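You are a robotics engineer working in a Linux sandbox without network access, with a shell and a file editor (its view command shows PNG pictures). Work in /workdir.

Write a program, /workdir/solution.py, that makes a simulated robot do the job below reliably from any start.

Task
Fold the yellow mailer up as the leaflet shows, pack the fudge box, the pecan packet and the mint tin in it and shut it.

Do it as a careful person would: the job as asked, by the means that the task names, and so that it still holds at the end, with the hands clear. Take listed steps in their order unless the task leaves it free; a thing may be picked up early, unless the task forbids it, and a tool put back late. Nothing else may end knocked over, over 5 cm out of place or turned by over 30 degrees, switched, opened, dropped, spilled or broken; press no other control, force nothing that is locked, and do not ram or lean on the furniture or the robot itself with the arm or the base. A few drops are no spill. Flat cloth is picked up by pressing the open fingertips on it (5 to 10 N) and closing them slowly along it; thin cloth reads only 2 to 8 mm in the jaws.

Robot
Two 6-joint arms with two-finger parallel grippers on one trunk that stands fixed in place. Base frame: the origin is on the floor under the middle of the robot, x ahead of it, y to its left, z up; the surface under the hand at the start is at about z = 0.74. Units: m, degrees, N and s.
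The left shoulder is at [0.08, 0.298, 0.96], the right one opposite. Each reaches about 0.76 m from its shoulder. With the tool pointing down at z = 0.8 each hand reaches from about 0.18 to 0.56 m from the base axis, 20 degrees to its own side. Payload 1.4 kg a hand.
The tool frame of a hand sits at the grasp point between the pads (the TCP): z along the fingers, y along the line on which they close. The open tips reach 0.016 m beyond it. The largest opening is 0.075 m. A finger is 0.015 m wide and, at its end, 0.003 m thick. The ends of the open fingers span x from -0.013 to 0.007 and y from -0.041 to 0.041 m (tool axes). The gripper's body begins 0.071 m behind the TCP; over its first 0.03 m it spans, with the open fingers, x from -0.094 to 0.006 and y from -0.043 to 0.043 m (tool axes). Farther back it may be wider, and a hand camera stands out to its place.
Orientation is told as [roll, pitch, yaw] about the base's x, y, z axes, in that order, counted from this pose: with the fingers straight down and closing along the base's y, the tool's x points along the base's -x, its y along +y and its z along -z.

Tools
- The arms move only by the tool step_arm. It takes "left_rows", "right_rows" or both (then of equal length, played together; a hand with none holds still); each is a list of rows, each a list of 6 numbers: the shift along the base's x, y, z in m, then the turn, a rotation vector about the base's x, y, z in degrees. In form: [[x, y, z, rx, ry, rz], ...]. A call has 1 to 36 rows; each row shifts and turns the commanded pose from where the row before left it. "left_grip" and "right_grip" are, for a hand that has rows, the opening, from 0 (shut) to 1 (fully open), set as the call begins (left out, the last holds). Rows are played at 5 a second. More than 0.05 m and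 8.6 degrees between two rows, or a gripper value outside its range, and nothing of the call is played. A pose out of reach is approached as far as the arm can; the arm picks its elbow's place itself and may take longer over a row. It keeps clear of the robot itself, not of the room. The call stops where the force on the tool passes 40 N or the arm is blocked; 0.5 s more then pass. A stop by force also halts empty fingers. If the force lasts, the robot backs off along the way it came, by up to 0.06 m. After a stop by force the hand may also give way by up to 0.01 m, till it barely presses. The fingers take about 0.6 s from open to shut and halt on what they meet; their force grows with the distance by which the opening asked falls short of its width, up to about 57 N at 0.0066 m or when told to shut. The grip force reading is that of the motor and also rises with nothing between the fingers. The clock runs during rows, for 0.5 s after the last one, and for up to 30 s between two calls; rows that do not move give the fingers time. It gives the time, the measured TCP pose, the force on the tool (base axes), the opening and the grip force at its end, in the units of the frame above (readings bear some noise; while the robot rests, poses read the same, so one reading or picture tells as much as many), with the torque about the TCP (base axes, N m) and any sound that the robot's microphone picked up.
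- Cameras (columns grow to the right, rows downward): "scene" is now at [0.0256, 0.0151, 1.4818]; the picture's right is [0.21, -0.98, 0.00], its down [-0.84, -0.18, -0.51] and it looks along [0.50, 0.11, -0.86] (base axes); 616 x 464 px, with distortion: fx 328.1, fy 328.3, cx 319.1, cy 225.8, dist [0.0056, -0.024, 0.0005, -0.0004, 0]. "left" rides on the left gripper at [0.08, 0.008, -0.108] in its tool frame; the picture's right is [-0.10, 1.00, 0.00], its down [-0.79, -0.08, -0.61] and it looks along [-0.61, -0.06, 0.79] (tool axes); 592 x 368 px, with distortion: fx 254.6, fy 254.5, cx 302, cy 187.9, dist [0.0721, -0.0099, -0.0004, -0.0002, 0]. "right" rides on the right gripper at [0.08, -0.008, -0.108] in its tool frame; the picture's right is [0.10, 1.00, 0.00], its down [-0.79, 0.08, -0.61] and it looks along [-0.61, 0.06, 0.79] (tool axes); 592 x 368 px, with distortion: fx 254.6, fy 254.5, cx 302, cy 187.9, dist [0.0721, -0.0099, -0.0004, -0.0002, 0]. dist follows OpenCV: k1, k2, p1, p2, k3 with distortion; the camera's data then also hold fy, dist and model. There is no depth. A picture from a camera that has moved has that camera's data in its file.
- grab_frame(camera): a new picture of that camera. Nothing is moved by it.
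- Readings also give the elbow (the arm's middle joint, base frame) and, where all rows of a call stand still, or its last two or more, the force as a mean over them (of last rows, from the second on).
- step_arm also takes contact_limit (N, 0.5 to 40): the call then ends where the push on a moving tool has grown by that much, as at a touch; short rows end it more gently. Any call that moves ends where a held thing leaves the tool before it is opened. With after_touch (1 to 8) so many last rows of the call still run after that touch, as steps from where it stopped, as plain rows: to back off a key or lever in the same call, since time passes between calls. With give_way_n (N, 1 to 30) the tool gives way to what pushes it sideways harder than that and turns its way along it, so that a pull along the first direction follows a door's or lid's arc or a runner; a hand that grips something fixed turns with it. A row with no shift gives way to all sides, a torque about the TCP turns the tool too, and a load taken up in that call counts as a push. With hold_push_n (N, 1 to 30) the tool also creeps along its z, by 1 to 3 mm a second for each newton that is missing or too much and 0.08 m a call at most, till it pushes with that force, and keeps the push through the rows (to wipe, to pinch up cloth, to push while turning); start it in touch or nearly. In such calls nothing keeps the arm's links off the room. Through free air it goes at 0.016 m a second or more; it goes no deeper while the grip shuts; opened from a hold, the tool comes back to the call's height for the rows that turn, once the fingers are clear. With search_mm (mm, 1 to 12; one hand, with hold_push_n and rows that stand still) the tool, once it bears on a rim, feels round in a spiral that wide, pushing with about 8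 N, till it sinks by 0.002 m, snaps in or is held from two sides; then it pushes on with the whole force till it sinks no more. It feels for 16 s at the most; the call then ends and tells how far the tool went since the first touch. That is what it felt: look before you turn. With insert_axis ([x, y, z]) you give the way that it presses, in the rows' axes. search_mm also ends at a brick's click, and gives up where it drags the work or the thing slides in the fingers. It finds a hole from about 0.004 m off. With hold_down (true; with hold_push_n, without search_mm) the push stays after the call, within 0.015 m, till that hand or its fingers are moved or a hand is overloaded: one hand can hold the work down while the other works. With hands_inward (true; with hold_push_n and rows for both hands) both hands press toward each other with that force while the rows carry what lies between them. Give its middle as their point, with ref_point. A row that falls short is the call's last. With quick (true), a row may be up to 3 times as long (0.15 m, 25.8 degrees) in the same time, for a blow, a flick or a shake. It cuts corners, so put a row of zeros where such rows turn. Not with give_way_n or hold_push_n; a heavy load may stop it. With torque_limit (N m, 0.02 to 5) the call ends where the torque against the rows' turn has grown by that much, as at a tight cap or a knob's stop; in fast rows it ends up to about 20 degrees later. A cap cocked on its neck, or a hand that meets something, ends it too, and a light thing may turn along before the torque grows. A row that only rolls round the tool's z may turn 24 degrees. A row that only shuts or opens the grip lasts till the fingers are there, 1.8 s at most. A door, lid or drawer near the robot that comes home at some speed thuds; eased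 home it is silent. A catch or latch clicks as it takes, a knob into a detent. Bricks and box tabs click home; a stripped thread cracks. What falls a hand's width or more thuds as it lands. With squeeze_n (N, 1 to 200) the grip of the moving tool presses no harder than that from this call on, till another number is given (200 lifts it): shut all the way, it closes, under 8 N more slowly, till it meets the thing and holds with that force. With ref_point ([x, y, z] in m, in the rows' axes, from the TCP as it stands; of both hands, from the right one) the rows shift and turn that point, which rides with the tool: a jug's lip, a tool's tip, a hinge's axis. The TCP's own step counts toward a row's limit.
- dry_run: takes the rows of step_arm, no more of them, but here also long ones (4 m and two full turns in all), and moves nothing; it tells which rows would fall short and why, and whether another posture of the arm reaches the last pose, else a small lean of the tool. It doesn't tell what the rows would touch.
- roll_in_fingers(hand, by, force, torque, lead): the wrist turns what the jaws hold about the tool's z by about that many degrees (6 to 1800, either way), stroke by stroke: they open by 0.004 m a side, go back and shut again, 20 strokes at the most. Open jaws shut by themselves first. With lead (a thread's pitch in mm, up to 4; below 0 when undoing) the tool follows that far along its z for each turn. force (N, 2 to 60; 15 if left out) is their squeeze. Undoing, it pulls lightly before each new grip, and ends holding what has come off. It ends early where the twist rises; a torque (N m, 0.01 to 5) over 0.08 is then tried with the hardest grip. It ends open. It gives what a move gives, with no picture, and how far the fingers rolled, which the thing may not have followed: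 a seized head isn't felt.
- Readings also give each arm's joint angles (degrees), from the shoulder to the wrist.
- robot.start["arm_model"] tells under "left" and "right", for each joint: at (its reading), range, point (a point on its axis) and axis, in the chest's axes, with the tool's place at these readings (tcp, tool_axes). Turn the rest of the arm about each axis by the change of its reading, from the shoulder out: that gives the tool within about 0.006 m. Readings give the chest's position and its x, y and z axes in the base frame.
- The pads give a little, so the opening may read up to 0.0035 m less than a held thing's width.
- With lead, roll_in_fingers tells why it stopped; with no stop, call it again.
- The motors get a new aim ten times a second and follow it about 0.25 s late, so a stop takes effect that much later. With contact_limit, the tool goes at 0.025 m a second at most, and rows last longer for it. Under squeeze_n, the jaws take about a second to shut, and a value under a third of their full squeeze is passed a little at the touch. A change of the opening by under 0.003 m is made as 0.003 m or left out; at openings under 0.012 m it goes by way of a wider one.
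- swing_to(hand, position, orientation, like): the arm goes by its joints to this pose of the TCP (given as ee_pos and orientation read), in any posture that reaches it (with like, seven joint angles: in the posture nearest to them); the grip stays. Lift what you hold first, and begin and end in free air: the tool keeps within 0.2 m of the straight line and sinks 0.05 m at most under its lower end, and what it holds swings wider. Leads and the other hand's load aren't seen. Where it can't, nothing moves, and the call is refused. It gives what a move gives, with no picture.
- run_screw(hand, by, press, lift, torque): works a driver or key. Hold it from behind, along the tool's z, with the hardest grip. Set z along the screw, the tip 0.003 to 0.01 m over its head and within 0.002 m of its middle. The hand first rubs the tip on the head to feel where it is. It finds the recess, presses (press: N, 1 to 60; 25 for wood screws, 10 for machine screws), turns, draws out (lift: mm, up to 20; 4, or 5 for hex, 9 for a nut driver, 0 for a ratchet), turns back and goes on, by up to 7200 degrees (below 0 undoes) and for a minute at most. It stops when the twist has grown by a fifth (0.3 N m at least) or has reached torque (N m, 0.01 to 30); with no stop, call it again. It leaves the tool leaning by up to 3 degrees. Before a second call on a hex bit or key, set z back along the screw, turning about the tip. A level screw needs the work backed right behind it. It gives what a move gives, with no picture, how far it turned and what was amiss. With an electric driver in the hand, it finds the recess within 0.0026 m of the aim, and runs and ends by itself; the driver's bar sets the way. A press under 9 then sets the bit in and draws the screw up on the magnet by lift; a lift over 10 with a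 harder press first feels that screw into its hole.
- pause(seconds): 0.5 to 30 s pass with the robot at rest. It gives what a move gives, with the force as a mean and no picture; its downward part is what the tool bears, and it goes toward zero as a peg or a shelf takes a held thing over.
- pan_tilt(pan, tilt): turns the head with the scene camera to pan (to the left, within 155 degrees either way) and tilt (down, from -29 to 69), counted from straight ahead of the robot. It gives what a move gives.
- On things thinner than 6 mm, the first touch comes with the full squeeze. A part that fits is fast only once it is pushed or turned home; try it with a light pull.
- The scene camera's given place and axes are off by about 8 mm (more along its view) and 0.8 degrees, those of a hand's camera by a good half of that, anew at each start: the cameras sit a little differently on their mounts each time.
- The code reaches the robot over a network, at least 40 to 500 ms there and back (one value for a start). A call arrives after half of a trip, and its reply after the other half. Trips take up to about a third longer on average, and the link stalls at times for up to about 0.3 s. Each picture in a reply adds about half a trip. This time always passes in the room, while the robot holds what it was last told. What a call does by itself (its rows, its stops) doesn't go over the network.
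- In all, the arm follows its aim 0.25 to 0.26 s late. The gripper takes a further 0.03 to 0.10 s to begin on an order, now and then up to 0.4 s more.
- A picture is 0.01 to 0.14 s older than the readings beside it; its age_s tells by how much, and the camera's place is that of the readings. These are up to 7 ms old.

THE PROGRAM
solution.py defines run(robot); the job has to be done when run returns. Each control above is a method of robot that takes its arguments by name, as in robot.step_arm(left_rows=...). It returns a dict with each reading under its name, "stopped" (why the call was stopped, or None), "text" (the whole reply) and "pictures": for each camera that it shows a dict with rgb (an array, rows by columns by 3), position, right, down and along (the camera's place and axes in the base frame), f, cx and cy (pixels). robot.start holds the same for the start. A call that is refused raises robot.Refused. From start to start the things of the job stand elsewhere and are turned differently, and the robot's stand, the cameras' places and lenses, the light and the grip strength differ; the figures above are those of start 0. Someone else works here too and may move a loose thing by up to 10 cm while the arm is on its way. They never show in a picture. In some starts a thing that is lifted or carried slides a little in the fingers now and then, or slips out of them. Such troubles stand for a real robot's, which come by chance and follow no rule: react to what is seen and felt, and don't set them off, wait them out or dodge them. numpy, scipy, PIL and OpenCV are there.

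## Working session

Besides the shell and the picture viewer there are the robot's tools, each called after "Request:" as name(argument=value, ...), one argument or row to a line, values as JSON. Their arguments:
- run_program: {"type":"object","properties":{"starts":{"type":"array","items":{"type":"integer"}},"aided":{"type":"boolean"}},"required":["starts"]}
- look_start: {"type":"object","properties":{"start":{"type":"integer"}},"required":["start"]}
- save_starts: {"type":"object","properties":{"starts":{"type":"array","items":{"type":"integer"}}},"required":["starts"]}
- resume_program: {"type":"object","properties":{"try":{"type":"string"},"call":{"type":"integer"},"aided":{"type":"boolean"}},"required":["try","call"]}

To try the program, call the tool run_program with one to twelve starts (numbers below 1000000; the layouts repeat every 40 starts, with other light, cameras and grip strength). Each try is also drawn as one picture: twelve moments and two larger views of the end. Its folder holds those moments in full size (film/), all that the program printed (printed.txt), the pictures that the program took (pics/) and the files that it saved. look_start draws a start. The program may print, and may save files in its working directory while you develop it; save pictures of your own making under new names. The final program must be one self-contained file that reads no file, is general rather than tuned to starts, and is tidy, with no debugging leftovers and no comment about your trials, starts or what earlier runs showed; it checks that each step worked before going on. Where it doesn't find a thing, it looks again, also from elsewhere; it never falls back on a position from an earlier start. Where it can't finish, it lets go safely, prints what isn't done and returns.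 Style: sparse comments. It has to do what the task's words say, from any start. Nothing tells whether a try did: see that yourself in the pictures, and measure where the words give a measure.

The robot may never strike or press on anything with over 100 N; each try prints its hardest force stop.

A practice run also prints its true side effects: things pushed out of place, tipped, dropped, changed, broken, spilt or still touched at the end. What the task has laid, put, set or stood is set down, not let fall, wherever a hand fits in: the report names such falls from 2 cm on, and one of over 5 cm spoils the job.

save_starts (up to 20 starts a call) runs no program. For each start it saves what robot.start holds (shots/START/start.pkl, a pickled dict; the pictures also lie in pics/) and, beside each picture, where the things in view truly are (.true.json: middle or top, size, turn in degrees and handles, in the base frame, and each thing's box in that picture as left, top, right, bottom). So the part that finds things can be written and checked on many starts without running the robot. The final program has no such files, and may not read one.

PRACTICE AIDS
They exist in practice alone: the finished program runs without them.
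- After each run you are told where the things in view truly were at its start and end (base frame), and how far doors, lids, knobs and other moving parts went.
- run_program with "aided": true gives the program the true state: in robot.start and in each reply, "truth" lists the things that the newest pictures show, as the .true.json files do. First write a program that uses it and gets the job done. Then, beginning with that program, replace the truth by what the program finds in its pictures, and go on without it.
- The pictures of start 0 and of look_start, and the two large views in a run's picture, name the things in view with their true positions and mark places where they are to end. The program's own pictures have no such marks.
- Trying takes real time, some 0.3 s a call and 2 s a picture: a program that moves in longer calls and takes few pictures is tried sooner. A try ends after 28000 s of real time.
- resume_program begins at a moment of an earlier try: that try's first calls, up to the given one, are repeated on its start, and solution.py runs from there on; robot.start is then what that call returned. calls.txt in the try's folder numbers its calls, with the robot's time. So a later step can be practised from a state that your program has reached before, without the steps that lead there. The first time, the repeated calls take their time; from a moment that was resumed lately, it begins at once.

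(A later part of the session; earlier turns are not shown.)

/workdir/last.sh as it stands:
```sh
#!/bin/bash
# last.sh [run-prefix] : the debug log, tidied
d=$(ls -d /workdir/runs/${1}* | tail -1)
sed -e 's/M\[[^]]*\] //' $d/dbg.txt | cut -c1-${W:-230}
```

```bash
cd /workdir && W=230 ./last.sh | sed -e 's/[lr][fb]e=.. //g' -e 's/lo=[89].\.. lt=[89].\.. li=9.\.. //' -e 's/ro=[89].\.. rt=[89].\.. ri=9.\.. //' -e 's/F=[89]. B=[89]. //' | head -100
```

```text
[248] squeezed l[-89 -7 21] e[3 -5 -2] F[-5 0 3] w10.5/27  | y-91 t0 lo=90.4 lt=69.3 li=110.3 ro=90.4 rt=1 ri=3 rw=1 
[250] gripped l[-89 -14 22] e[1 0 5] F[-1 2 1] w9.7/14  | y-91 t0 lo=90.4 lt=68.4 li=111.2 ro=90.4 ri=3 rw=1 
[251] dragged l[-89 -18 18] e[1 4 9] F[0 2 14] w9.7/13  | y-91 t0 lo=90.4 lt=74.1 li=107.3 ro=90.4 ri=3 
[254] eased l[-90 -15 21] e[2 1 6] F[1 0 -2] w16.8/0  | y-90 t0 lo=89.8 lt=73.1 li=105.3 ro=90.4 ri=3 
[256] gripped l[-89 -15 21] e[1 0 6] F[-2 1 0] w9.4/20  | y-91 t0 lo=90.4 lt=75.8 li=105.6 ro=90.4 ri=3 
[257] dragged l[-90 -19 18] e[2 5 9] F[1 2 16] w9.4/20  | y-91 t0 lo=90.4 lt=74.2 li=105.4 ro=90.4 ri=3 
[260] eased l[-90 -15 21] e[2 1 6] F[1 2 0] w17.2/0  | y-90 t0 lo=89.7 lt=74.5 li=104.0 ro=90.4 ri=3 
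[262] gripped l[-90 -15 21] e[2 0 6] F[-1 2 0] w9.4/15  | y-90 t0 lo=90.4 lt=75.4 li=104.2 ro=90.4 ri=3 
[263] dragged l[-92 -22 16] e[4 7 11] F[-1 2 17] w9.4/15  | y-90 t0 lo=90.4 lt=78.0 li=101.6 ro=90.4 ri=3 
[266] eased l[-91 -15 20] e[3 1 7] F[-1 1 -1] w17.5/0  | y-90 t0 lo=89.7 lt=78.3 li=100.2 ro=90.4 ri=3 
[268] gripped l[-90 -15 21] e[2 0 6] F[-1 1 -1] w9.4/14  | y-90 t0 lo=90.4 lt=80.2 li=101.2 ro=90.4 ri=3 
  <269> heard: click, click
[269] dragged l[-91 -20 17] e[3 5 10] F[-1 1 18] w9.4/15  | y-90 t0 lo=90.4 lt=80.6 li=100.8 ro=90.4 ri=3 
[272] eased l[-91 -15 21] e[3 1 6] F[0 1 -1] w17.5/0  | y-90 t0 ro=90.4 ri=3 
[275] seated l[-88 -25 69] e[0 5 1] F[-1 -1 23] w0.0/39  | y-90 t0 ro=90.4 ri=3 
[277] see q0.93 err(-1.1,0.0,-0.2) moved 4/-1  | y-90 t0 ro=90.4 ri=3 
[280] pinched l[-90 -21 38] e[0 0 10] F[-1 -1 4] w9.4/18  | y-90 t0 ro=90.4 ri=3 
[281] holds l[-89 -23 37] e[-1 2 11] F[1 -1 10] w9.4/18  | y-90 t0 ro=90.4 ri=3 
[286] see q0.97 err(-0.7,0.0,-0.6) moved 0/-0  | y-90 t0 lo=89.6 ro=50 rt=1 ri=17 
[288] stood r[91 -19 92] e[-1 -3 0] F[2 0 0] w0.0/44  | y-90 t0 lo=89.8 ro=90.1 rt=4 ri=22 
[290] down r[78 -17 54] e[2 -5 -4] F[1 -1 3] w44.5/0  | y-90 t0 lo=89.6 ro=90.0 rt=81.5 ri=40 
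[291] low r[80 -8 24] e[6 -4 -5] F[-2 1 2] w44.9/0  | y-90 t0 lo=89.6 ro=90.1 rt=99.0 ri=48 
[292] squeezed r[89 -5 26] e[-3 -7 -7] F[5 -2 5] w9.7/29  | y-89 t1 lo=90.4 ro=90.4 rt=69.1 ri=110.9 
[294] gripped r[89 -10 28] e[-1 -5 -1] F[0 2 0] w9.4/17  | y-90 t0 lo=90.2 ro=90.4 rt=74.3 ri=105.9 
[295] dragged r[92 -13 25] e[-4 -1 2] F[0 2 12] w9.4/16  | y-90 t0 lo=89.9 ro=90.4 rt=74.5 ri=105.7 
[298] eased r[91 -20 23] e[-3 6 4] F[0 1 0] w17.5/0  | y-90 t0 lo=89.9 ro=89.7 rt=76.3 ri=102.9 
[300] gripped r[90 -19 23] e[-2 4 4] F[1 0 2] w9.0/29  | y-90 t0 lo=90.0 ro=90.4 rt=76.7 ri=103.6 
[301] dragged r[92 -23 22] e[-4 8 5] F[1 1 19] w9.0/28  | y-90 t0 lo=89.9 ro=90.4 rt=76.7 ri=103.6 
[304] eased r[92 -21 22] e[-4 7 5] F[0 0 0] w17.2/0  | y-90 t0 lo=90.0 ro=89.7 rt=76.9 ri=102.3 
[306] gripped r[90 -20 23] e[-2 6 4] F[1 1 1] w9.4/17  | y-90 t0 lo=90.0 ro=90.4 rt=78.8 ri=101.5 
  <307> heard: click, click
[307] dragged r[94 -26 20] e[-6 12 7] F[1 2 22] w9.4/18  | y-90 t0 lo=89.9 ro=90.4 rt=79.6 ri=100.7 
[310] eased r[91 -20 23] e[-3 6 4] F[0 -1 0] w17.2/0  | y-90 t0 lo=90.0 ro=89.6 rt=79.7 ri=99.6 
  <313> the right forearm leant on something, up to 6 N
[313] seated r[86 -22 69] e[2 2 1] F[0 -1 19] w0.0/41  | y-90 t0 lo=89.9 
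[322] see q0.97 err(-0.9,-0.6,0.3) moved 1/-0  | y-92 t0 
[322] 667s STEP pack fudge box 2.7
[323] item fudge box 2.24 [0.301 0.412] 22 err[-1. -2.] 0 tilt 0
[326] item fudge box 2.84 [0.299 0.417] 202 err[-3.  3.] 0 tilt 0
[328] grip l[-416 -142 3] e[-1 8 3] F[1 0 12] w48.0/16  | y-92 t0 
[331] set l[-420 -126 3] e[-1 5 1] F[2 -2 13] w48.0/15  | y-92 t0 
[335] item fudge box 2.20 [0.313 0.411] 136 err[-1. -2.] 2 tilt 0
[338] item fudge box 2.24 [0.312 0.412] 136 err[-2. -1.] 2 tilt 0
[340] grip l[-414 -119 7] e[3 0 3] F[-3 -6 14] w48.0/15  | y-92 t0 
[342] see q0.97 err(-0.9,-0.6,0.3) moved 0/-0  | y-92 t0 
[345] over l[-1 7 77] e[1 0 11] F[-1 -2 -1] w48.0/15  | y-92 t0 
[347] set l[2 7 11] e[-2 0 -1] F[-1 -3 9] w48.0/15  | y-92 t0 
[350] 716s STEP pack pecan packet 20.7
[351] item pecan packet 1.93 [0.507 0.438] 162 err[-1. -2.] 2 tilt 0
[354] item pecan packet 2.12 [0.514 0.44 ] 160 err[6. 0.] 0 tilt 0
[356] grip l[-445 91 10] e[5 -7 0] F[-1 -3 3] w49.1/12  | y-92 t0 B=89 
[358] see q0.94 err(-0.4,-0.6,0.0) moved 2/-0  | y-92 t0 B=89 
[361] over l[2 9 80] e[-2 -2 7] F[-1 -1 0] w49.1/12  | y-92 t0 
[363] set l[3 8 29] e[-3 -1 -1] F[0 -3 11] w49.1/12  | y-92 t0 
[366] 743s STEP pack mint tin 37.7
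[367] item mint tin 2.01 [ 0.453 -0.378] 18 err[-1.  2.] 0 tilt 0
[370] item mint tin 1.91 [ 0.452 -0.379] 198 err[-2.  1.] 0 tilt 0
[372] grip r[377 27 9] e[1 0 1] F[0 -1 1] w44.1/10  | y-92 t0 
[374] see q0.90 err(-0.6,-0.5,0.0) moved 0/-0  | y-92 t0 
[377] over r[1 6 85] e[-1 1 3] F[1 -2 0] w44.1/11  | y-92 t0 
[379] set r[0 6 47] e[0 1 -1] F[0 -2 9] w43.7/10  | y-92 t0 
[382] 770s STEP fold_wings
[383] see q0.90 err(-0.5,-0.5,0.0) moved 0/-0  | y-92 t0 
[385] see q0.91 err(-0.6,-0.3,0.0) moved 0/-0  | y-92 t0 F=89 
[387] pinched l[-118 57 125] e[-2 -1 8] F[-1 1 4] w2.0/57 r[119 55 131] e[1 1 2] F[1 0 3] w2.0/57  | y-92 t0 F=89 
[388] folded l[-102 26 126] e[-2 0 7] F[-1 3 2] w2.0/57 r[104 23 131] e[0 3 3] F[2 2 1] w2.0/57  | y-92 t0 F=89 L=-2 lw=54 rw=53 
[389] folded l[-69 15 122] e[-1 3 15] F[-1 2 0] w20.3/1 r[78 18 131] e[2 1 3] F[4 -1 1] w2.0/56  | y-91 t0 F=89 L=-1 lw=98 rw=94 
[390] folded l[-63 -25 76] e[-7 5 18] F[-2 -1 2] w20.3/0 r[76 -19 90] e[4 2 2] F[2 0 2] w2.0/57  | y-90 t0 F=89 lw=105 rw=95 
[395] on l[-20 16 118] e[0 -9 6] F[1 4 1] w0.0/42 r[79 -19 90] e[1 2 2] F[0 1 2] w2.0/57  | y-91 t0 lt=87.3 L=40 lw=88 rw=93 
[398] down l[-17 -6 75] e[-3 -14 -3] F[-3 0 14] w0.0/42  | y-88 t0 rt=87.3 L=88 lw=89 rw=89 
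[401] see q0.96 err(-1.2,-1.1,-0.2) moved 12/4  | y-88 t0 F=89 lt=87.3 lw=88 
[401] wings  | y-88 t0 F=89 lt=87.3 lw=88 
[401] 816s STEP shut
[403] planted l[18 87 6] e[4 -1 -3] F[-1 0 20] w0.0/42  | y-88 t0 L=61 lw=88 rw=88 
  <405> right hand out of reach, approached as far as the arm can: row 15 (row 15: the arm would meet the robot's body; short by 0.007 m and 1.0 degrees)
[405] 831s TROUBLE shut a move fell short bend_flap>move>play
Traceback (most recent call last):
  File "/workdir/job.py", line 84, in bend_flap
    self.move(RIGHT, (tip, R), *[pose(*stage) for stage in between([(61, 0), (86, 0), (86, 41), (84, 61)], (3, 6))], step=.01, hold=1)
    ~~~~~~~~~^^^^^^^^^^^^^^^^^^^^^^^^^^^^^^^^^^^^^^^^^^^^^^^^^^^^^^^^^^^^^^^^^^^^^^^^^^^^^^^^^^^^^^^^^^^^^^^^^^^^^^^^^^^^^^^^^^^^^^^^^
  File "/workdir/core.py", line 206, in move
    return self.play({hand: self.trace(hand, waypoints, step)}, hold, **{(f'{hand}_grip' if k == 'grip' else k): v for k, v in options.items()})
           ~~~~~~~~~^^^^^^^^^^^^^^^^^^^^^^^^^^^^^^^^^^^^^^^^^^^^^^^^^^^^^^^^^^^^^^^^^^^^^^^^^^^^^^^^^^^^^^^^^^^^^^^^^^^^^^^^^^^^^^^^^^^^^^^^^^^^
  File "/workdir/core.py", line 258, in play
    raise Trouble(self.reply['stopped'] or 'a move fell short')
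core.Trouble: a move fell short
[405] 831s END 01:53:15 01:59:23
```

```bash
cd /workdir && ls && wc -l core.py see.py sight.py steps.py pack.py job.py dbg.py fake.py full.py && cat core.py
```

```text
__pycache__
core.py
dbg.py
dev.py
dev2.py
fake.py
full.py
geo.py
job.py
kin.py
last.sh
model.py
mont.py
old
pack.py
pics
runs
see.py
shots
sight.py
solution.py
start0
steps.py
tmp
vis0.py
  260 core.py
  327 see.py
  173 sight.py
  505 steps.py
  176 pack.py
  170 job.py
   87 dbg.py
   61 fake.py
    6 full.py
 1765 total
import re
from contextlib import suppress

import cv2
import numpy as np
from scipy.spatial.transform import Rotation

LEFT, RIGHT = 'left', 'right'
HANDS = (LEFT, RIGHT)
OTHER = {LEFT: RIGHT, RIGHT: LEFT}
SIGN = {LEFT: -1, RIGHT: 1}
X, Y, Z = np.eye(3)
DOWN = np.diag([-1., 1., -1.])
TIP = np.array([-.002, 0, .016])
JOINTS = [0, 1, 3, 4, 5, 6]
FRICTION = np.radians([.28, 1.05, .82, .7, .7, .75])
STIFFNESS = np.array([80, 80, 80, 10, 10, 10.])


class Trouble(Exception):
    pass


class OutOfReach(Trouble):
    pass


class Moved(Trouble):
    pass


def cos(deg):
    return np.cos(np.radians(deg))


def sin(deg):
    return np.sin(np.radians(deg))


def wrap(deg, period=360):
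    return (deg + period / 2) % period - period / 2


def unit(v):
    return np.asarray(v, float) / np.linalg.norm(v)


def rotation(v):
    return cv2.Rodrigues(np.asarray(v, float))[0]


def turn(axis, deg):
    return rotation(np.radians(deg) * np.asarray(axis, float))


def rotvec(R):
    v = np.array([R[2, 1] - R[1, 2], R[0, 2] - R[2, 0], R[1, 0] - R[0, 1]]) / 2
    s = np.linalg.norm(v)
    return v if s < 1e-9 else v * np.arctan2(s, (np.trace(R) - 1) / 2) / s


class Chain:
    """An arm's kinematics; error holds its joints' offsets and the shift and turn of its shoulder."""

    def __init__(self, start, name, error=np.zeros(12)):
        model = start['arm_model'][name]
        chest = np.array(start['chest axes']).T
        C, shoulder = rotation(error[9:]) @ chest, np.array(model['point'][0])
        origin = start['chest position'] + chest @ shoulder + error[6:9]
        self.q0 = np.radians(np.array(model['at'])[JOINTS]) - error[:6]
        self.low, self.high = np.radians(np.array(model['range'])[JOINTS]).T
        self.points = (np.array(model['point'])[JOINTS] - shoulder) @ C.T + origin
        self.axes = [unit(C @ a) for a in np.array(model['axis'])[JOINTS]]
        self.R0 = Rotation.from_matrix(C @ np.array(model['tool_axes']).T).as_matrix()
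        self.tip0 = C @ (model['tcp'] - shoulder) + origin + self.R0 @ TIP

    def forward(self, q):
        R, t, axes, points = np.eye(3), np.zeros(3), [], []
        for axis, point, angle in zip(self.axes, self.points, q - self.q0):
            axes.append(R @ axis)
            points.append(R @ point + t)
            R = R @ rotation(axis * angle)
            t = points[-1] - R @ point
        tip = R @ self.tip0 + t
        return tip, R @ self.R0, np.array(axes), np.cross(axes, tip - points)

    def solve(self, tip, R, q, slack=0., weight=.2):
        low, high = self.low - slack, self.high + slack
        for _ in range(40):
            p, Rq, axes, levers = self.forward(q)
            error = np.r_[tip - p, weight * rotvec(R @ Rq.T)]
            J = np.hstack([levers, weight * axes])
            for _ in range(3):
                dq = np.linalg.solve(J @ J.T + 1e-5 * np.eye(6), J @ error)
                stuck = (q <= low) & (dq < 0) | (q >= high) & (dq > 0)
                if not stuck.any():
                    break
                J[stuck] = 0
            if error @ error < 1e-10 or np.abs(dq).max() < 1e-5:
                break
            q = np.clip(q + dq * min(1, .4 / np.abs(dq).max()), low, high)
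        return q, np.linalg.norm(error)

    def nearly(self, tip, R, q):
        """A posture that reaches the point, with the hand turned a little otherwise where it has to be."""
        exact, error = self.solve(tip, R, q)
        if error > 5e-4:
            exact, error = self.solve(tip, R, q, -.02, .02)
        if error > .005:
            raise OutOfReach(f'a hand cannot reach {np.round(tip, 3)}')
        return exact


class Arm:
    """One arm as its motors read and as it really stands, and the aim that it was last given."""

    def __init__(self, start, name):
        self.name = name
        self.read = self.real = Chain(start, name)
        self.rest(start)

    def rest(self, reply):
        self.command, self.q, self.drag, self.force = self.pose(reply), self.joints(reply), np.zeros(6), np.zeros(6)

    def pose(self, reply):
        R = Rotation.from_euler('xyz', reply[self.name + '_orientation'], degrees=True).as_matrix() @ DOWN
        return np.array(reply[self.name + '_ee_pos']), R

    def joints(self, reply):
        p, R = self.pose(reply)
        return self.read.solve(p + R @ TIP, R, np.radians(np.array(reply[self.name + '_joint angles'])[JOINTS]), .1)[0]

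    def place(self, q=None):
        return self.real.forward(self.q if q is None else q)[:2]

    def posture(self, tip, R):
        for seed in (self.q, np.radians([0, 40, 80, 40, 90, 0]), np.radians([0, 40, 60, 40, 90 + 40 * SIGN[self.name], 0])):
            q, error = self.real.solve(tip, R, seed)
            if error < 5e-4:
                return q
        raise OutOfReach(f'the {self.name} hand cannot reach {np.round(tip, 3)}')

    def room(self, q):
        """How far a posture is from the joints' ends in degrees, and from the robot's body in like measure."""
        tip, R = self.place(q)
        wrist, camera = tip - .2 * R[:, 2], tip + R @ [.083, 0, -.128]
        gaps = (max(tip[0] - .21, min(tip[0] - .1, abs(tip[1]) - .17)), max(wrist[0] - .185, abs(wrist[1]) - .45), max(camera[0] - .14, abs(camera[1]) - .42),
                np.linalg.norm((wrist - self.real.points[0])[:2]) - .175)
        return min(np.degrees(np.r_[q - self.real.low, self.real.high - q, q[2] - .4, 1.1 + SIGN[self.name] * q[0]]).min(), 400 * min(gaps))

    def margin(self, poses):
        try:
            q, least = self.posture(*poses[0][:2]), 90
        except OutOfReach:
            return -1
        for pose in poses:
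            q, error = self.real.solve(*pose[:2], q)
            least = min(least, self.room(q) if error < 5e-4 else -1)
        return least

    def aim(self, q, drag, force):
        """The TCP command that holds posture q against the joints' friction and pushes with this force."""
        axes, levers = self.real.forward(q)[2:]
        J = np.hstack([levers, axes])
        q = q + FRICTION * drag + J @ force / STIFFNESS
        tip, R = self.read.forward(np.clip(q, self.read.low + .002, self.read.high - .002))[:2]
        return tip - R @ TIP, R


class Body:
    """Moves the fingertips along waypoints (tip, axes, force); None keeps what was."""

    def __init__(self, robot):
        self.robot = robot
        self.reply = robot.start
        self.loaded, self.sounds = False, ''
        self.arm = {h: Arm(robot.start, h) for h in HANDS}

    def call(self, name, **args):
        reply = getattr(self.robot, name)(**args)
        self.reply = {**self.reply, **reply}
        self.sounds += ''.join(re.findall('heard:.*', reply['text']))
        return self.reply

    def felt(self, hand):
        arm = self.arm[hand]
        return arm.place(arm.joints(self.reply))

    def tip(self, hand):
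        return self.felt(hand)[0]

    def trace(self, hand, waypoints, step):
        arm = self.arm[hand]
        q, (tip, R), force, track = arm.q, arm.place(), arm.force, []
        for waypoint in waypoints:
            goal = [old if new is None else np.array(new, float) for new, old in zip(list(waypoint) + [None] * 2, (tip, R, force))]
            swing, goal[2] = rotvec(goal[1] @ R.T), np.r_[goal[2], 0, 0, 0][:6]
            n = int(max(np.linalg.norm(goal[0] - tip) / step, np.linalg.norm(swing) / .1, np.linalg.norm(goal[2] - force) / 3) - .01) + 1
            for u in np.arange(1, n + 1) / n:
                q = arm.real.nearly(tip + u * (goal[0] - tip), rotation(u * swing) @ R, q)
                track.append((q, force + u * (goal[2] - force)))
            tip, R, force = goal
        return track

    def move(self, hand, *waypoints, step=.03, hold=0, **options):
        return self.play({hand: self.trace(hand, waypoints, step)}, hold, **{(f'{hand}_grip' if k == 'grip' else k): v for k, v in options.items()})

    def swing(self, hand, tip, R, shift=0):
        """The way to a pose, or to a place so far from it, by the joints, as a track."""
        arm = self.arm[hand]
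        goal = arm.real.nearly(tip + shift, R, arm.posture(tip, R))
        start, R0 = arm.place()
        n = int(max(np.abs(goal - arm.q).max() / .13, np.linalg.norm(tip + shift - start) / .04, np.linalg.norm(rotvec(R @ R0.T)) / .12)) + 1
        return [(arm.q + (goal - arm.q) * k / n, np.zeros(6)) for k in range(1, n + 1)]

    def glide(self, hand, tip, R):
        """Like a swing, but the fingertips keep to the straight line."""
        arm, track = self.arm[hand], self.swing(hand, tip, R)
        line = np.linspace(arm.place()[0], tip, len(track) + 1)[1:]
        return [(arm.real.nearly(point, arm.place(q)[1], q), force) for point, (q, force) in zip(line, track)]

    def play(self, tracks, hold=0, **options):
        length = max(map(len, tracks.values())) + hold
        states = {h: [(self.arm[h].q, self.arm[h].drag, self.arm[h].force, self.arm[h].command)] for h in tracks}
        for i in range(length):
            new = {}
            for h, track in tracks.items():
                q, force = track[min(i, len(track) - 1)]
                last = states[h][-1]
                drag = np.clip(last[1] + (q - last[0]) / np.radians(.15), -1, 1)
                p, R = self.arm[h].aim(q, drag, force)
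                new[h] = q, drag, force, p - last[3][0], rotvec(R @ last[3][1].T)
            parts = int(max(max(np.linalg.norm(s[3]) / .049, np.linalg.norm(s[4]) / .146) for s in new.values())) + 1
            for h, (q, drag, force, shift, swing) in new.items():
                for _ in range(parts):
                    p, R = states[h][-1][3]
                    states[h].append((q, drag, force, (p + shift / parts, rotation(swing / parts) @ R)))
        count = len(next(iter(states.values()))) - 1
        for first in range(0, count, 36):
            last = min(first + 36, count)
            for h, track in states.items():
                poses = [s[3] for s in track[first:last + 1]]
                options[h + '_rows'] = [np.r_[b[0] - a[0], np.degrees(rotvec(b[1] @ a[1].T))].tolist() for a, b in zip(poses, poses[1:])]
                arm = self.arm[h]
                arm.q, arm.drag, arm.force, arm.command = track[last]
            self.call('step_arm', **options)
            short, slipped = 'out of reach' in self.reply['text'], re.search(r'row (\d+).*left the tool', self.reply['text'])
            if slipped and not self.loaded:
                done = min(first + int(slipped[1]), count)
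                for h, track in states.items():
                    arm = self.arm[h]
                    arm.q, arm.drag, arm.force, arm.command = *track[done][:3], arm.pose(self.reply)
                return self.play({h: [(s[0], s[2]) for s in track[done:]] for h, track in states.items()}, **options)
            if short or self.reply['stopped']:
                for h in tracks:
                    self.arm[h].rest(self.reply)
                if short or 'contact_limit' not in options:
                    raise Trouble(self.reply['stopped'] or 'a move fell short')
                break
        return self.reply
```

```bash
cd /workdir && cat steps.py
```

```text
from sight import *

END = {'back': 1, 'front': -1}
FACING = {'back': 0, 'front': 180}
SIDE_WAY = (160, 66, 50), (134, 80, 60), (108, 87, 72), (90, 92, 85)
WALL_WAY = (35, 0, 55), (32, 15, 52), (28, 30, 48), (22, 45, 36), (16, 60, 22), (11, 75, 10), (7, 90, 0), (2, 115, -3), (-3, 147, -10)


def laid(x, y, yaw):
    """The mailer's frame for a place on the table; at yaw 0 its lid points away from the robot."""
    return np.array([x, y, TABLE]), turn(Z, yaw - 90)


def within(frame, pose):
    return frame[0] + frame[1] @ pose[0], frame[1] @ pose[1]


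def between(stages, steps):
    stages = np.array(stages, float)
    for a, b in zip(stages, stages[1:]):
        n = int(np.abs((b - a) / steps).max()) + 1
        yield from (a + (b - a) * k / n for k in range(1, n + 1))


class Flap:
    """A panel as something to take hold of: a point of its crease, the ways out from it and along it, and its length."""

    def __init__(self, panel, side, crease, out, along, length):
        self.panel, self.side, self.length = panel, side, MM * length
        self.crease, self.out, self.along = MM * np.r_[crease, 0], out, along
        self.parent = PANELS[panel][0]

    def grip(self, bent, up=0, lean=28, camera=1):
        """The pinch on it in the mailer's frame, with itself and its parent folded by these angles."""
        R, t = fold({self.parent: up, self.panel: bent})[self.panel]
        tip = self.crease + (self.length - .019) * self.out + MM * (2 + lean / 6) * self.along
        return MM * t + R @ tip, hand_axes(R @ (self.out * cos(lean) + self.along * sin(lean)), -camera * R @ self.along)


EARS = {(side, wall): Flap(f'{side} {wall} ear', side, (90 * s, 82 * end), s * X, end * Y, 48.3) for side, s in SIGN.items() for wall, end in END.items()}
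FRONTS = [Flap('front', side, (38 * s, -54), -Y, s * X, 65) for side, s in SIGN.items()]
HOLDS = {side: Flap('front', side, (56 * s, -54), -Y, s * X, 65) for side, s in SIGN.items()}
LINERS = {side: Flap(side + ' liner', side, (165.1 * s, -27), s * X, Y, 62.9) for side, s in SIGN.items()}


def span_pose(hinge, inward, camera, lean, roll, width, push=0):
    """Open jaws across a flat panel: one fingertip stays just behind its crease and bears the push."""
    T = turn(np.cross(Z, inward), roll)
    lever = T @ inward * (width / 2 + .0015)
    tip = hinge + .0015 * inward + (.0007 + .006 * sin(abs(lean))) * Z - lever
    return tip, T @ hand_axes(Z * cos(lean) + camera * sin(lean), camera), np.r_[-push * Z, np.cross(lever, -push * Z)]


class Folder(Sight):
    def point(self, side, x, y, z):
        """A point of the mailer's frame in mm, with x toward that side."""
        return self.t + MM * self.vector(side, x, y, z)

    def vector(self, side, x, y, z):
        return self.R @ [SIGN[side] * x, y, z]

    def axes(self, side, elevation, azimuth, camera=(0, -1, 0)):
        return hand_axes(self.vector(side, *slope(elevation, azimuth)), self.vector(side, *camera))

    def placed(self, pose):
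        return within((self.t, self.R), pose)

    def lay(self, near=0):
        return np.array([*self.t[:2], near + wrap(self.yaw() + 90 - near)])

    def width(self, hand):
        return self.reply[hand + '_grip_width']

    def hover(self, hand, tip, R, width, shift):
        self.play({hand: self.swing(hand, tip, R, shift)}, **{hand + '_grip': width / .075})

    def approach(self, tracks, **options):
        """Brings hands near the mailer, and makes sure that it still lies where it was."""
        self.play(tracks(), **options)
        if not self.holder and apart(self.glance(), self.t, self.yaw()) > 7:
            self.away(*tracks())
            if self.locate() > 4:
                raise Moved('the mailer has moved')
            self.play(tracks(), **options)

    def near(self, hand, tip, R, width, shift):
        self.approach(lambda: {hand: self.swing(hand, tip, R, shift)}, **{hand + '_grip': width / .075})

    def skim(self, hand, start, end, R):
        """Moves the fingertips along the table; where they catch on it, tries again a little higher."""
        for lift in (0, .003, .006):
            self.move(hand, (start + .012 * unit(start - end) + (.012 + lift) * Z, R), (start + lift * Z,), step=.012)
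            self.say('low', hand)
            if not self.move(hand, (end + lift * Z,), step=.005, hold=1, contact_limit=15)['stopped']:
                return
        raise Trouble('the fingers catch on something')

    def lift(self, hand, *shifts):
        self.arm[hand].q = self.arm[hand].joints(self.reply)
        self.move(hand, (None, None, 0 * Z), *[(self.tip(hand) + shift,) for shift in shifts])

    def release(self, hand, width=.03, back=.05):
        self.move(hand, (None, None, 0 * Z), hold=1)
        self.move(hand, (None,), grip=width / .075, hold=3)
        tip, R = self.arm[hand].place()
        self.move(hand, (tip - back * R[:, 2],))

    def span(self, hand, flap, place, top=36):
        """Catches a flat panel's edge with one finger and rolls it up, so that it stays raised a little."""
        length = flap.length
        wide = min(.075, length + .016)
        behind, level = (wide - length) / 2, -np.degrees(.0035 / wide)
        place = place[0] + behind * place[1], *place[1:]
        tip, R, _ = span_pose(*place, 10, wide)
        self.near(hand, tip, R, wide, .08 * Z)
        held = 0
        for tilt in (0, -1.3, 1.3, -2.5):
            self.move(hand, (tip + .011 * Z, R), step=.02, hold=1)
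            self.move(hand, span_pose(*place, 10, wide, 1), span_pose(*place, 10, wide, 11), step=.004)
            while held < 2:
                self.move(hand, span_pose(*place, level + tilt, wide, 11), step=.005, hold=1)
                self.move(hand, span_pose(*place, level + tilt, length + behind, 11), step=.002, hold=6, grip=(length - .012) / .075, squeeze_n=8)
                width = self.width(hand)
                self.say('caught', hand)
                self.move(hand, *[span_pose(*place, a, width, 11) for a in np.linspace(0, top, 6)], step=.01)
                self.say('rolled', hand)
                caught = self.reply[hand + '_gripper_force'] > 2
                self.move(hand, span_pose(*place, top, wide, 11), grip=wide / .075, step=.01, hold=2)
                if not caught:
                    break
                held += 1
            self.lift(hand, .012 * Z, .04 * Z - .02 * place[1])
            if held == 2:
                break
        self.lift(hand, .03 * Z)
        self.say('spanned', hand)
        if not held:
            raise Trouble(f'the edge of the {flap.panel} was not caught')
        self.expect(flap.panel, 22 if flap.panel == 'front' else 15)

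    def span_place(self, flap, camera, lean):
        return self.t + self.R @ flap.crease, -self.R @ flap.out, camera * self.R @ flap.along, lean

    def plan_span(self, flap):
        """The best margin, hand and place for spanning that panel."""
        plans = []
        for hand in HANDS:
            for camera in (-1, 1):
                for lean in (0, 8, -8, 16):
                    place = self.span_place(flap, camera, lean)
                    poses = [span_pose(*place, roll, flap.length - .012) for roll in (-3, 18, 36)]
                    poses.append((poses[-1][0] + .05 * Z, poses[-1][1]))
                    plans.append((min(self.arm[hand].margin(poses), 25) - abs(lean) / 4, hand, place))
        return max(plans, key=lambda plan: plan[0])

    def first_bend(self, flap):
        """The angle at which a panel is pinched: the hand has to clear the table."""
        return max(self.angles[flap.panel], 22 if self.angles.get(flap.parent, 0) > 25 else 55)

    def take(self, hand, flap, lean=28, camera=1):
        """Raises a panel if need be, brings one finger under it and pinches it."""
        up = self.angles.get(flap.parent, 0)
        if up < 25 and self.angles[flap.panel] < 12:
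            _, spanner, place = self.plan_span(flap)
            self.away(OTHER[spanner])
            self.span(spanner, flap, place)
            if spanner != hand:
                self.away(spanner)
            self.locate()
        raised = self.angles[flap.panel]
        tip, R = self.placed(flap.grip(self.first_bend(flap), up, lean, camera))
        if up > 25 or raised > 36:
            self.near(hand, tip, R, .045, .02 * Z - .04 * R[:, 2])
            self.move(hand, (tip - .04 * R[:, 2], R), (tip,), step=.01, hold=1)
            return self.pinch(hand, flap.panel)
        out = self.R @ flap.out
        edge = self.t + self.R @ flap.crease + flap.length * (out * cos(raised) + Z * sin(raised))
        middle = edge - .019 * (out * cos(55) + Z * sin(55)) + .0225 * (Z * cos(55) - out * sin(55))
        start = tip + out * ((middle - tip) @ out) + Z * (max(middle[2], TABLE + .0155 + .0075 * sin(abs(lean))) - tip[2])
        way = out + Z * max(0, raised - 22) / 23
        self.near(hand, start, R, .045, .04 * way + .04 * Z)
        self.skim(hand, start + .025 * way, start, R)
        self.say('scooped', hand)
        self.doubts[flap.panel] = 20
        self.pinch(hand, flap.panel, tip)

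    def pinch(self, hand, panel, tip=None, squeeze=200):
        self.move(hand, (tip,), grip=0, squeeze_n=squeeze, step=.003, hold=4 + (squeeze < 200))
        self.say('pinched', hand)
        self.check_hold(hand, panel)

    def check_hold(self, hand, panel):
        if self.width(hand) < .001:
            raise Trouble(f'the {panel} is not in the fingers')

    def carry(self, hand, grip, stages, push=0):
        """Leads the pinched mailer through stages: x, y, yaw and the angles that the grip takes."""
        steps = [.02, .02, 6, 6, 6][:len(stages[0])]
        self.move(hand, *[(*within(laid(*s[:3]), grip(*s[3:])), -push * Z) for s in between(stages, steps)], hold=1)
        self.t, self.R = laid(*stages[-1][:3])
        self.check_hold(hand, 'mailer')

    def outline(self):
        frames = fold(self.angles)
        return MM * np.concatenate([frames[name][1] + panel[3] @ frames[name][0].T for name, panel in PANELS.items()])

    def lane(self, yaw, x, outline):
        """The place nearest to x at which the mailer, so turned, is clear of the robot and the leaflet."""
        reach = outline @ laid(0, 0, yaw)[1][0]
        return min(max(x, .12 - reach.min()), self.leaflet - .015 - reach.max())

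    def plan_carry(self, hand, grip, goal):
        """How much of the way to the goal would be left and its cost, and the stages that this hand can lead it through."""
        here, outline, arm, plans = self.lay(), self.outline(), self.arm[hand], []
        try:
            first = arm.posture(*self.placed(grip))
        except OutOfReach:
            return (np.inf, 0), []
        for swing in (goal[2] - here[2]) % 360 - np.array([0, 360]):
            for x, y in ((.38, 0), (.34, 0), (.36, .05), (.36, -.05)):
                yaws = np.linspace(here[2], here[2] + swing, int(abs(swing) / 15) + 2)
                stages = [here, *[(self.lane(yaw, x, outline), y, yaw) for yaw in yaws], (*goal[:2], yaws[-1])]
                q, least, done = first, 20, [here]
                for stage in between(stages, (.04, .04, 15)):
                    q, error = arm.real.solve(*within(laid(*stage), grip), q)
                    room = arm.room(q) if error < 5e-4 else 0
                    if room < 7:
                        break
                    least = min(least, room)
                    done.append(stage)
                left = abs(wrap(done[-1][2] - goal[2])) + 400 * np.linalg.norm(done[-1][:2] - goal[:2])
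                plans.append(((round(left / 5), abs(swing) / 20 + 40 * abs(y) - least), done))
        return min(plans, key=lambda plan: plan[0])

    def wall_start(self, hand, wall):
        yaw = FACING[wall] - SIGN[hand] * WALL_WAY[0][0]
        return np.array([self.lane(yaw, .42 if wall == 'front' else .39, self.outline()), .06 * SIGN[hand], yaw])

    def ears(self, wall):
        """The ear by which each hand may raise this wall; its other ear has to stay flat."""
        sides = [side for side in HANDS if self.angles[f'{OTHER[side]} {wall} ear'] < 8]
        return {side if wall == 'back' else OTHER[side]: EARS[side, wall] for side in sides}

    def flap_room(self, hand, flap, lean=28, camera=1, bends=()):
        up = self.angles.get(flap.parent, 0)
        poses = [self.placed(flap.grip(bent, up, lean, camera)) for bent in (self.first_bend(flap), *bends)]
        room = self.arm[hand].margin([(poses[0][0] - .04 * poses[0][1][:, 2] + .02 * Z, poses[0][1]), *poses])
        if room < 3 or up > 25 or self.angles[flap.panel] > 12:
            return room
        on_table = (self.t + self.R @ (flap.crease + (flap.length + .012) * flap.out))[0] > self.edge + .02
        return min(room, self.plan_span(flap)[0] + 2) if on_table else -1

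    def wall_way(self, hand, wall):
        start, goal, s, now = self.lay(FACING[wall]), self.wall_start(hand, wall), SIGN[hand], self.angles[wall]
        way = [(np.interp(up, [30, 90], [goal[0], .42]), s * np.interp(up, [0, 90], [.06, .04]), FACING[wall] - s * yaw, up, bent) for yaw, up, bent in WALL_WAY]
        return [(*start, now, self.first_bend(self.ears(wall)[hand])), *[stage for stage in way if stage[3] > now - 5]]

    def ready_hand(self, wall):
        """The hand that can raise this wall from where the mailer lies."""
        for hand, ear in self.ears(wall).items():
            way = self.wall_way(hand, wall)
            poses = [within(laid(*s[:3]), ear.grip(s[4], s[3])) for s in between(way, (.04, .04, 15, 15, 15))]
            if abs(way[0][2] - way[1][2]) < 40 and self.flap_room(hand, ear) > 6 and self.arm[hand].margin(poses) > 4:
                return hand

    def lead(self, wall):
        """Takes the mailer by a flap toward a place from which this wall is raised."""
        plans = []
        flaps = [*FRONTS, *self.ears('back').values(), *self.ears('front').values()] if self.angles['front'] < 25 else FRONTS
        for flap in flaps:
            goals = [self.wall_start(hand, wall) for hand, ear in self.ears(wall).items() if flap.parent != wall or flap is ear]
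            cost = 6 * (flap.panel == 'front') + 8 * (self.angles[flap.panel] < 12)
            for hand in HANDS:
                for lean in (0, -18, 18):
                    for camera in (1, -1):
                        if self.flap_room(hand, flap, lean, camera, (70, 85)) > 5:
                            for goal in goals:
                                (left, effort), stages = self.plan_carry(hand, flap.grip(85, 0, lean, camera), goal)
                                plans.append(((left, effort + cost), stages, hand, flap, lean, camera))
        if not plans:
            raise Trouble('no flap of the mailer is within reach')
        score, stages, hand, flap, lean, camera = min(plans, key=lambda plan: plan[0])
        self.note('lead', score, np.round(stages[-1], 2), hand, flap.panel, lean, camera)
        self.take(hand, flap, lean, camera)
        stages = [(*stages[0], self.first_bend(flap)), *[(*stage, 85) for stage in stages]]
        self.expect(flap.panel, max(self.angles[flap.panel], 42), 3 if self.angles[flap.panel] > 60 else 10)
        self.carry(hand, lambda bent: flap.grip(bent, 0, lean, camera), stages)
        self.let_go(hand)

    def let_go(self, hand):
        self.say('let go', hand)
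        self.release(hand, .04)
        self.holder, self.angles['front'] = None, min(self.angles['front'], 75)
        self.away(hand)
        self.locate()

    def raise_wall(self, wall):
        """By one of its ears, bends a wall well over and brings it back."""
        for _ in range(5):
            hand = self.ready_hand(wall)
            if hand:
                break
            self.lead(wall)
        else:
            raise Trouble('the mailer could not be turned')
        ear, s = self.ears(wall)[hand], SIGN[hand]
        self.take(hand, ear)
        stages = self.wall_way(hand, wall)
        grip = lambda up, bent: ear.grip(bent, up)
        self.doubts.update({wall: 35, ear.panel: 20})
        self.carry(hand, grip, stages, 2)
        self.say('top', hand)
        self.carry(hand, grip, [*stages[:-4:-1], (.40, -.06 * s, 180 - 15 * s, 82, 0) if wall == 'front' else (.40, 0, 0, 75, 0)], 0)
        self.expect(wall, 72, 3 if wall == 'front' else 12)
        self.expect(ear.panel, 5, 10 if wall == 'back' else 3)
        self.say('back', hand)
        self.let_go(hand)

    def sweep(self, hand, wall):
        """Pushes an ear in with the fingertips, as far as its crease goes."""
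        s, end, up = SIGN[hand], END[wall], self.angles[wall]

        def pose(bent, gap=0):
            R, t = fold({wall: up, f'{hand} {wall} ear': bent})[f'{hand} {wall} ear']
            tip = MM * (t + R @ [s * 124, end * 70, -4 - gap])
            return self.t + self.R @ tip, self.axes(hand, 55, end * np.interp(bent, [0, 140], [10, -20]), (-1, -.6, .8))
        tip, R = pose(0, 16)
        self.hover(hand, tip, R, 0, self.vector(hand, .045, 0, .07))
        self.move(hand, (tip + self.vector(hand, .045, 0, .005), R), (tip,), step=.015)
        self.say('behind', hand)
        self.move(hand, *map(pose, range(0, 91, 10)), step=.01)
        self.say('90', hand)
        self.move(hand, *map(pose, range(100, 151, 10)), step=.01, hold=1)
        self.say('swept', hand)
        self.move(hand, pose(120, 6), (self.point(hand, 125, end * 18, 30),), (self.point(hand, 160, end * 18, 90),), step=.02)
        self.say('out', hand)
        self.expect(f'{hand} {wall} ear', 76)

    def hold_front(self, hand, goal=(.40, 0, 0)):
        """Takes the front wall, brings the mailer to its place and holds it down; that wall leans out, so its ears are off the sides."""
        if self.holder == hand:
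            return
        if self.holder:
            self.let_go(self.holder)
        flap = HOLDS[hand]
        self.take(hand, flap, 22, -1)
        self.carry(hand, lambda bent: flap.grip(bent, 0, 22, -1), [(*self.lay(), self.first_bend(flap)), (*self.lay(), 78), (*goal, 78)])
        self.move(hand, (None, None, self.vector(hand, 0, 1.2, -6)), hold=1)
        self.holder, self.angles['front'] = hand, 78
        self.locate()
        self.say('held', hand)

    def right_front(self, hand):
        tip, R = self.arm[hand].place()
        crease, swing = self.point(hand, 0, -54, 0), turn(self.R[:, 0], self.angles['front'] - 89)
        self.move(hand, (crease + swing @ (tip - crease), swing @ R, -6 * Z), step=.004, hold=1)
        self.angles['front'] = 88

    def fold_ears(self, hand):
        self.hold_front(OTHER[hand])
        if self.angles[hand + ' liner'] < 10:
            self.span(hand, LINERS[hand], self.span_place(LINERS[hand], -1, 8), 42)
        for wall in ('back', 'front'):
            self.locate()
            self.sweep(hand, wall)
        self.locate()
        self.crease_side(hand)
        if hand == LEFT:
            self.away(hand)

    def press(self, hand, force):
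        self.move(hand, (None, None, -force * Z), hold=1)

    def side_pose(self, hand, x, z, elevation=90, lean=28):
        """A pose whose jaws close across the hand's own side of the mailer."""
        back = cos(lean) * slope(elevation, 0) - sin(lean) * Y
        return self.point(hand, x, np.interp(z, [20, 50], [-12, -22]), z), hand_axes(self.vector(hand, *back), self.vector(hand, 0, -1, 0))

    def side_way(self, hand, *stages, **options):
        self.move(hand, *[self.side_pose(hand, *stage) for stage in stages], **{'step': .012, **options})

    def stand(self, hand):
        """Stands a half raised side up between the open jaws and pinches it together with the front ear."""
        self.side_way(hand, (200, 127, 50), grip=.6, step=.03, hold=1)
        self.side_way(hand, (152, 69, 50), (140, 68, 56), (116, 68, 68, 30), (94, 63, 85, 38), (92, 51, 90, 38), step=.012)
        self.say('stood', hand)
        self.doubts[hand + ' wall'] = 30
        self.right_front(OTHER[hand])
        self.say('front', *HANDS)
        self.pinch(hand, 'side wall')
        self.expect(hand + ' wall', 88)
        self.press(hand, 8)

    def crease_side(self, hand):
        """Stands a side up and lets it spring back half way; from there it cannot lever the ears up."""
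        tip, R = self.side_pose(hand, 237, 7, 42)
        self.hover(hand, tip, R, 0, self.vector(hand, .012, 0, .06))
        self.skim(hand, tip, self.side_pose(hand, 217, 7, 42)[0], R)
        self.say('under', hand)
        self.side_way(hand, (199, 24, 43), (180, 46, 46), *SIDE_WAY, step=.015, hold=3)
        self.say('stood', hand)
        self.side_way(hand, SIDE_WAY[1], (185, 75, 55), (205, 140, 60), step=.02)
        self.expect(hand + ' wall', 42)
        self.expect(hand + ' liner', 24)

    def right_back(self, hand):
        """Brings the back wall upright by its ear; the other side, pressed against its other ear, keeps it so."""
        ear = EARS[hand, 'back']
        up, bent = self.angles['back'], self.angles[ear.panel]
        self.hover(hand, *self.placed(ear.grip(bent, up, 42)), .03, .085 * Z)
        self.move(hand, self.placed(ear.grip(bent, up, 42)), step=.012)
        self.pinch(hand, ear.panel, squeeze=14)
        self.move(hand, *[self.placed(ear.grip(88, a, 42)) for a in np.linspace(up, 90, 6)], (None, None, self.vector(hand, 0, -1.5, -2)), step=.008, hold=1)
        self.say('upright', hand)
        self.move(OTHER[hand], (None, None, self.vector(OTHER[hand], -4, 0, -11)), hold=2)
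        self.release(hand, .025, .07)
        self.move(hand, self.side_pose(hand, 130, 150, 70))
        self.expect('back', 86, 10)

    def roll(self, hand):
        """Stands a half raised side up and rolls its liner over the ears, down between the open jaws."""
        self.sounds = ''
        self.side_way(hand, (215, 140, 50), (215, 60, 46), grip=0, step=.03)
        self.side_way(hand, *SIDE_WAY, step=.015)
        self.say('stood', hand)
        self.side_way(hand, (88, 92), grip=.044 / .075, squeeze_n=200, hold=1)
        self.side_way(hand, (82, 78), (80, 64), (80, 50, 92), step=.008)
        self.say('down', hand)
        self.side_way(hand, (77, 32, 95), (80, 20, 96), (86, 19, 96), step=.006)
        self.say('low', hand)

    def lock(self, hand):
        """Squeezes the liner's tabs over their slots, then drags them down with a lighter grip till they click."""
        for squeeze in (30, 45):
            self.move(hand, (None,), grip=0, squeeze_n=squeeze, hold=7)
            self.say('squeezed', hand)
            if self.width(hand) < .014:
                break
        for push in (17, 21, 25, 25):
            self.side_way(hand, (88, 27, 94), grip=.017 / .075, squeeze_n=200, hold=1)
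            self.move(hand, (None,), grip=0, squeeze_n=13, hold=5)
            self.say('gripped', hand)
            self.move(hand, (None, None, -push * Z), hold=2, contact_limit=30)
            self.say('dragged', hand)
            self.press(hand, 6)
            self.move(hand, (None,), grip=.017 / .075, squeeze_n=200, hold=2)
            self.press(hand, 0)
            self.say('eased', hand)
            if 'click' in self.sounds:
                break
        self.side_way(hand, (88, 40), (88, 110), grip=.3, step=.03)

    def seat(self, hand):
        tip, R = self.point(hand, 88, -20, 70), self.axes(hand, 80, -90, (1, 0, 0))
        self.hover(hand, tip, R, 0, .03 * Z)
        self.move(hand, (tip,), (None, None, -16 * Z), step=.01, hold=2)
        self.say('seated', hand)
        self.lift(hand, .04 * Z)
        for panel, angle in (('wall', 90), ('rim', 87), ('liner', 92)):
            self.expect(f'{hand} {panel}', angle, 1)
        for wall in END:
            self.expect(wall, 90, 2)

    def hold_side(self, hand):
        self.hover(hand, *self.side_pose(hand, 90, 48), .035, .06 * Z)
        self.side_way(hand, (90, 48))
        self.pinch(hand, 'side wall', squeeze=20)
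        self.press(hand, 8)
        self.say('holds', hand)

    def fold_sides(self):
        self.hold_front(LEFT)
        self.locate()
        self.stand(RIGHT)
        self.release(LEFT, .04)
        self.holder = RIGHT
        self.locate()
        self.right_back(LEFT)
        self.locate()
        self.roll(LEFT)
        self.lock(LEFT)
        self.seat(LEFT)
        self.locate()
        self.hold_side(LEFT)
        self.release(RIGHT, .04, .03)
        self.move(RIGHT, self.side_pose(RIGHT, 130, 150, 70))
        self.expect('right wall', 46)
        self.holder = LEFT
        self.locate()
        self.roll(RIGHT)
        self.lock(RIGHT)
        self.seat(RIGHT)
        self.away(RIGHT)
        self.slide(LEFT)

    def slide(self, hand):
        """Slides the box, held by a side, to where its lid is in reach, and lets go."""
        tip, R = self.side_pose(hand, 90, 48)
        grip = self.R.T @ (tip - self.t), self.R.T @ R
        self.press(hand, 0)
        self.carry(hand, lambda: grip, [self.lay(), (.43, 0, 0)])
        self.release(hand, .03, .06)
        self.holder = None
        self.away(hand)
        self.locate()
```

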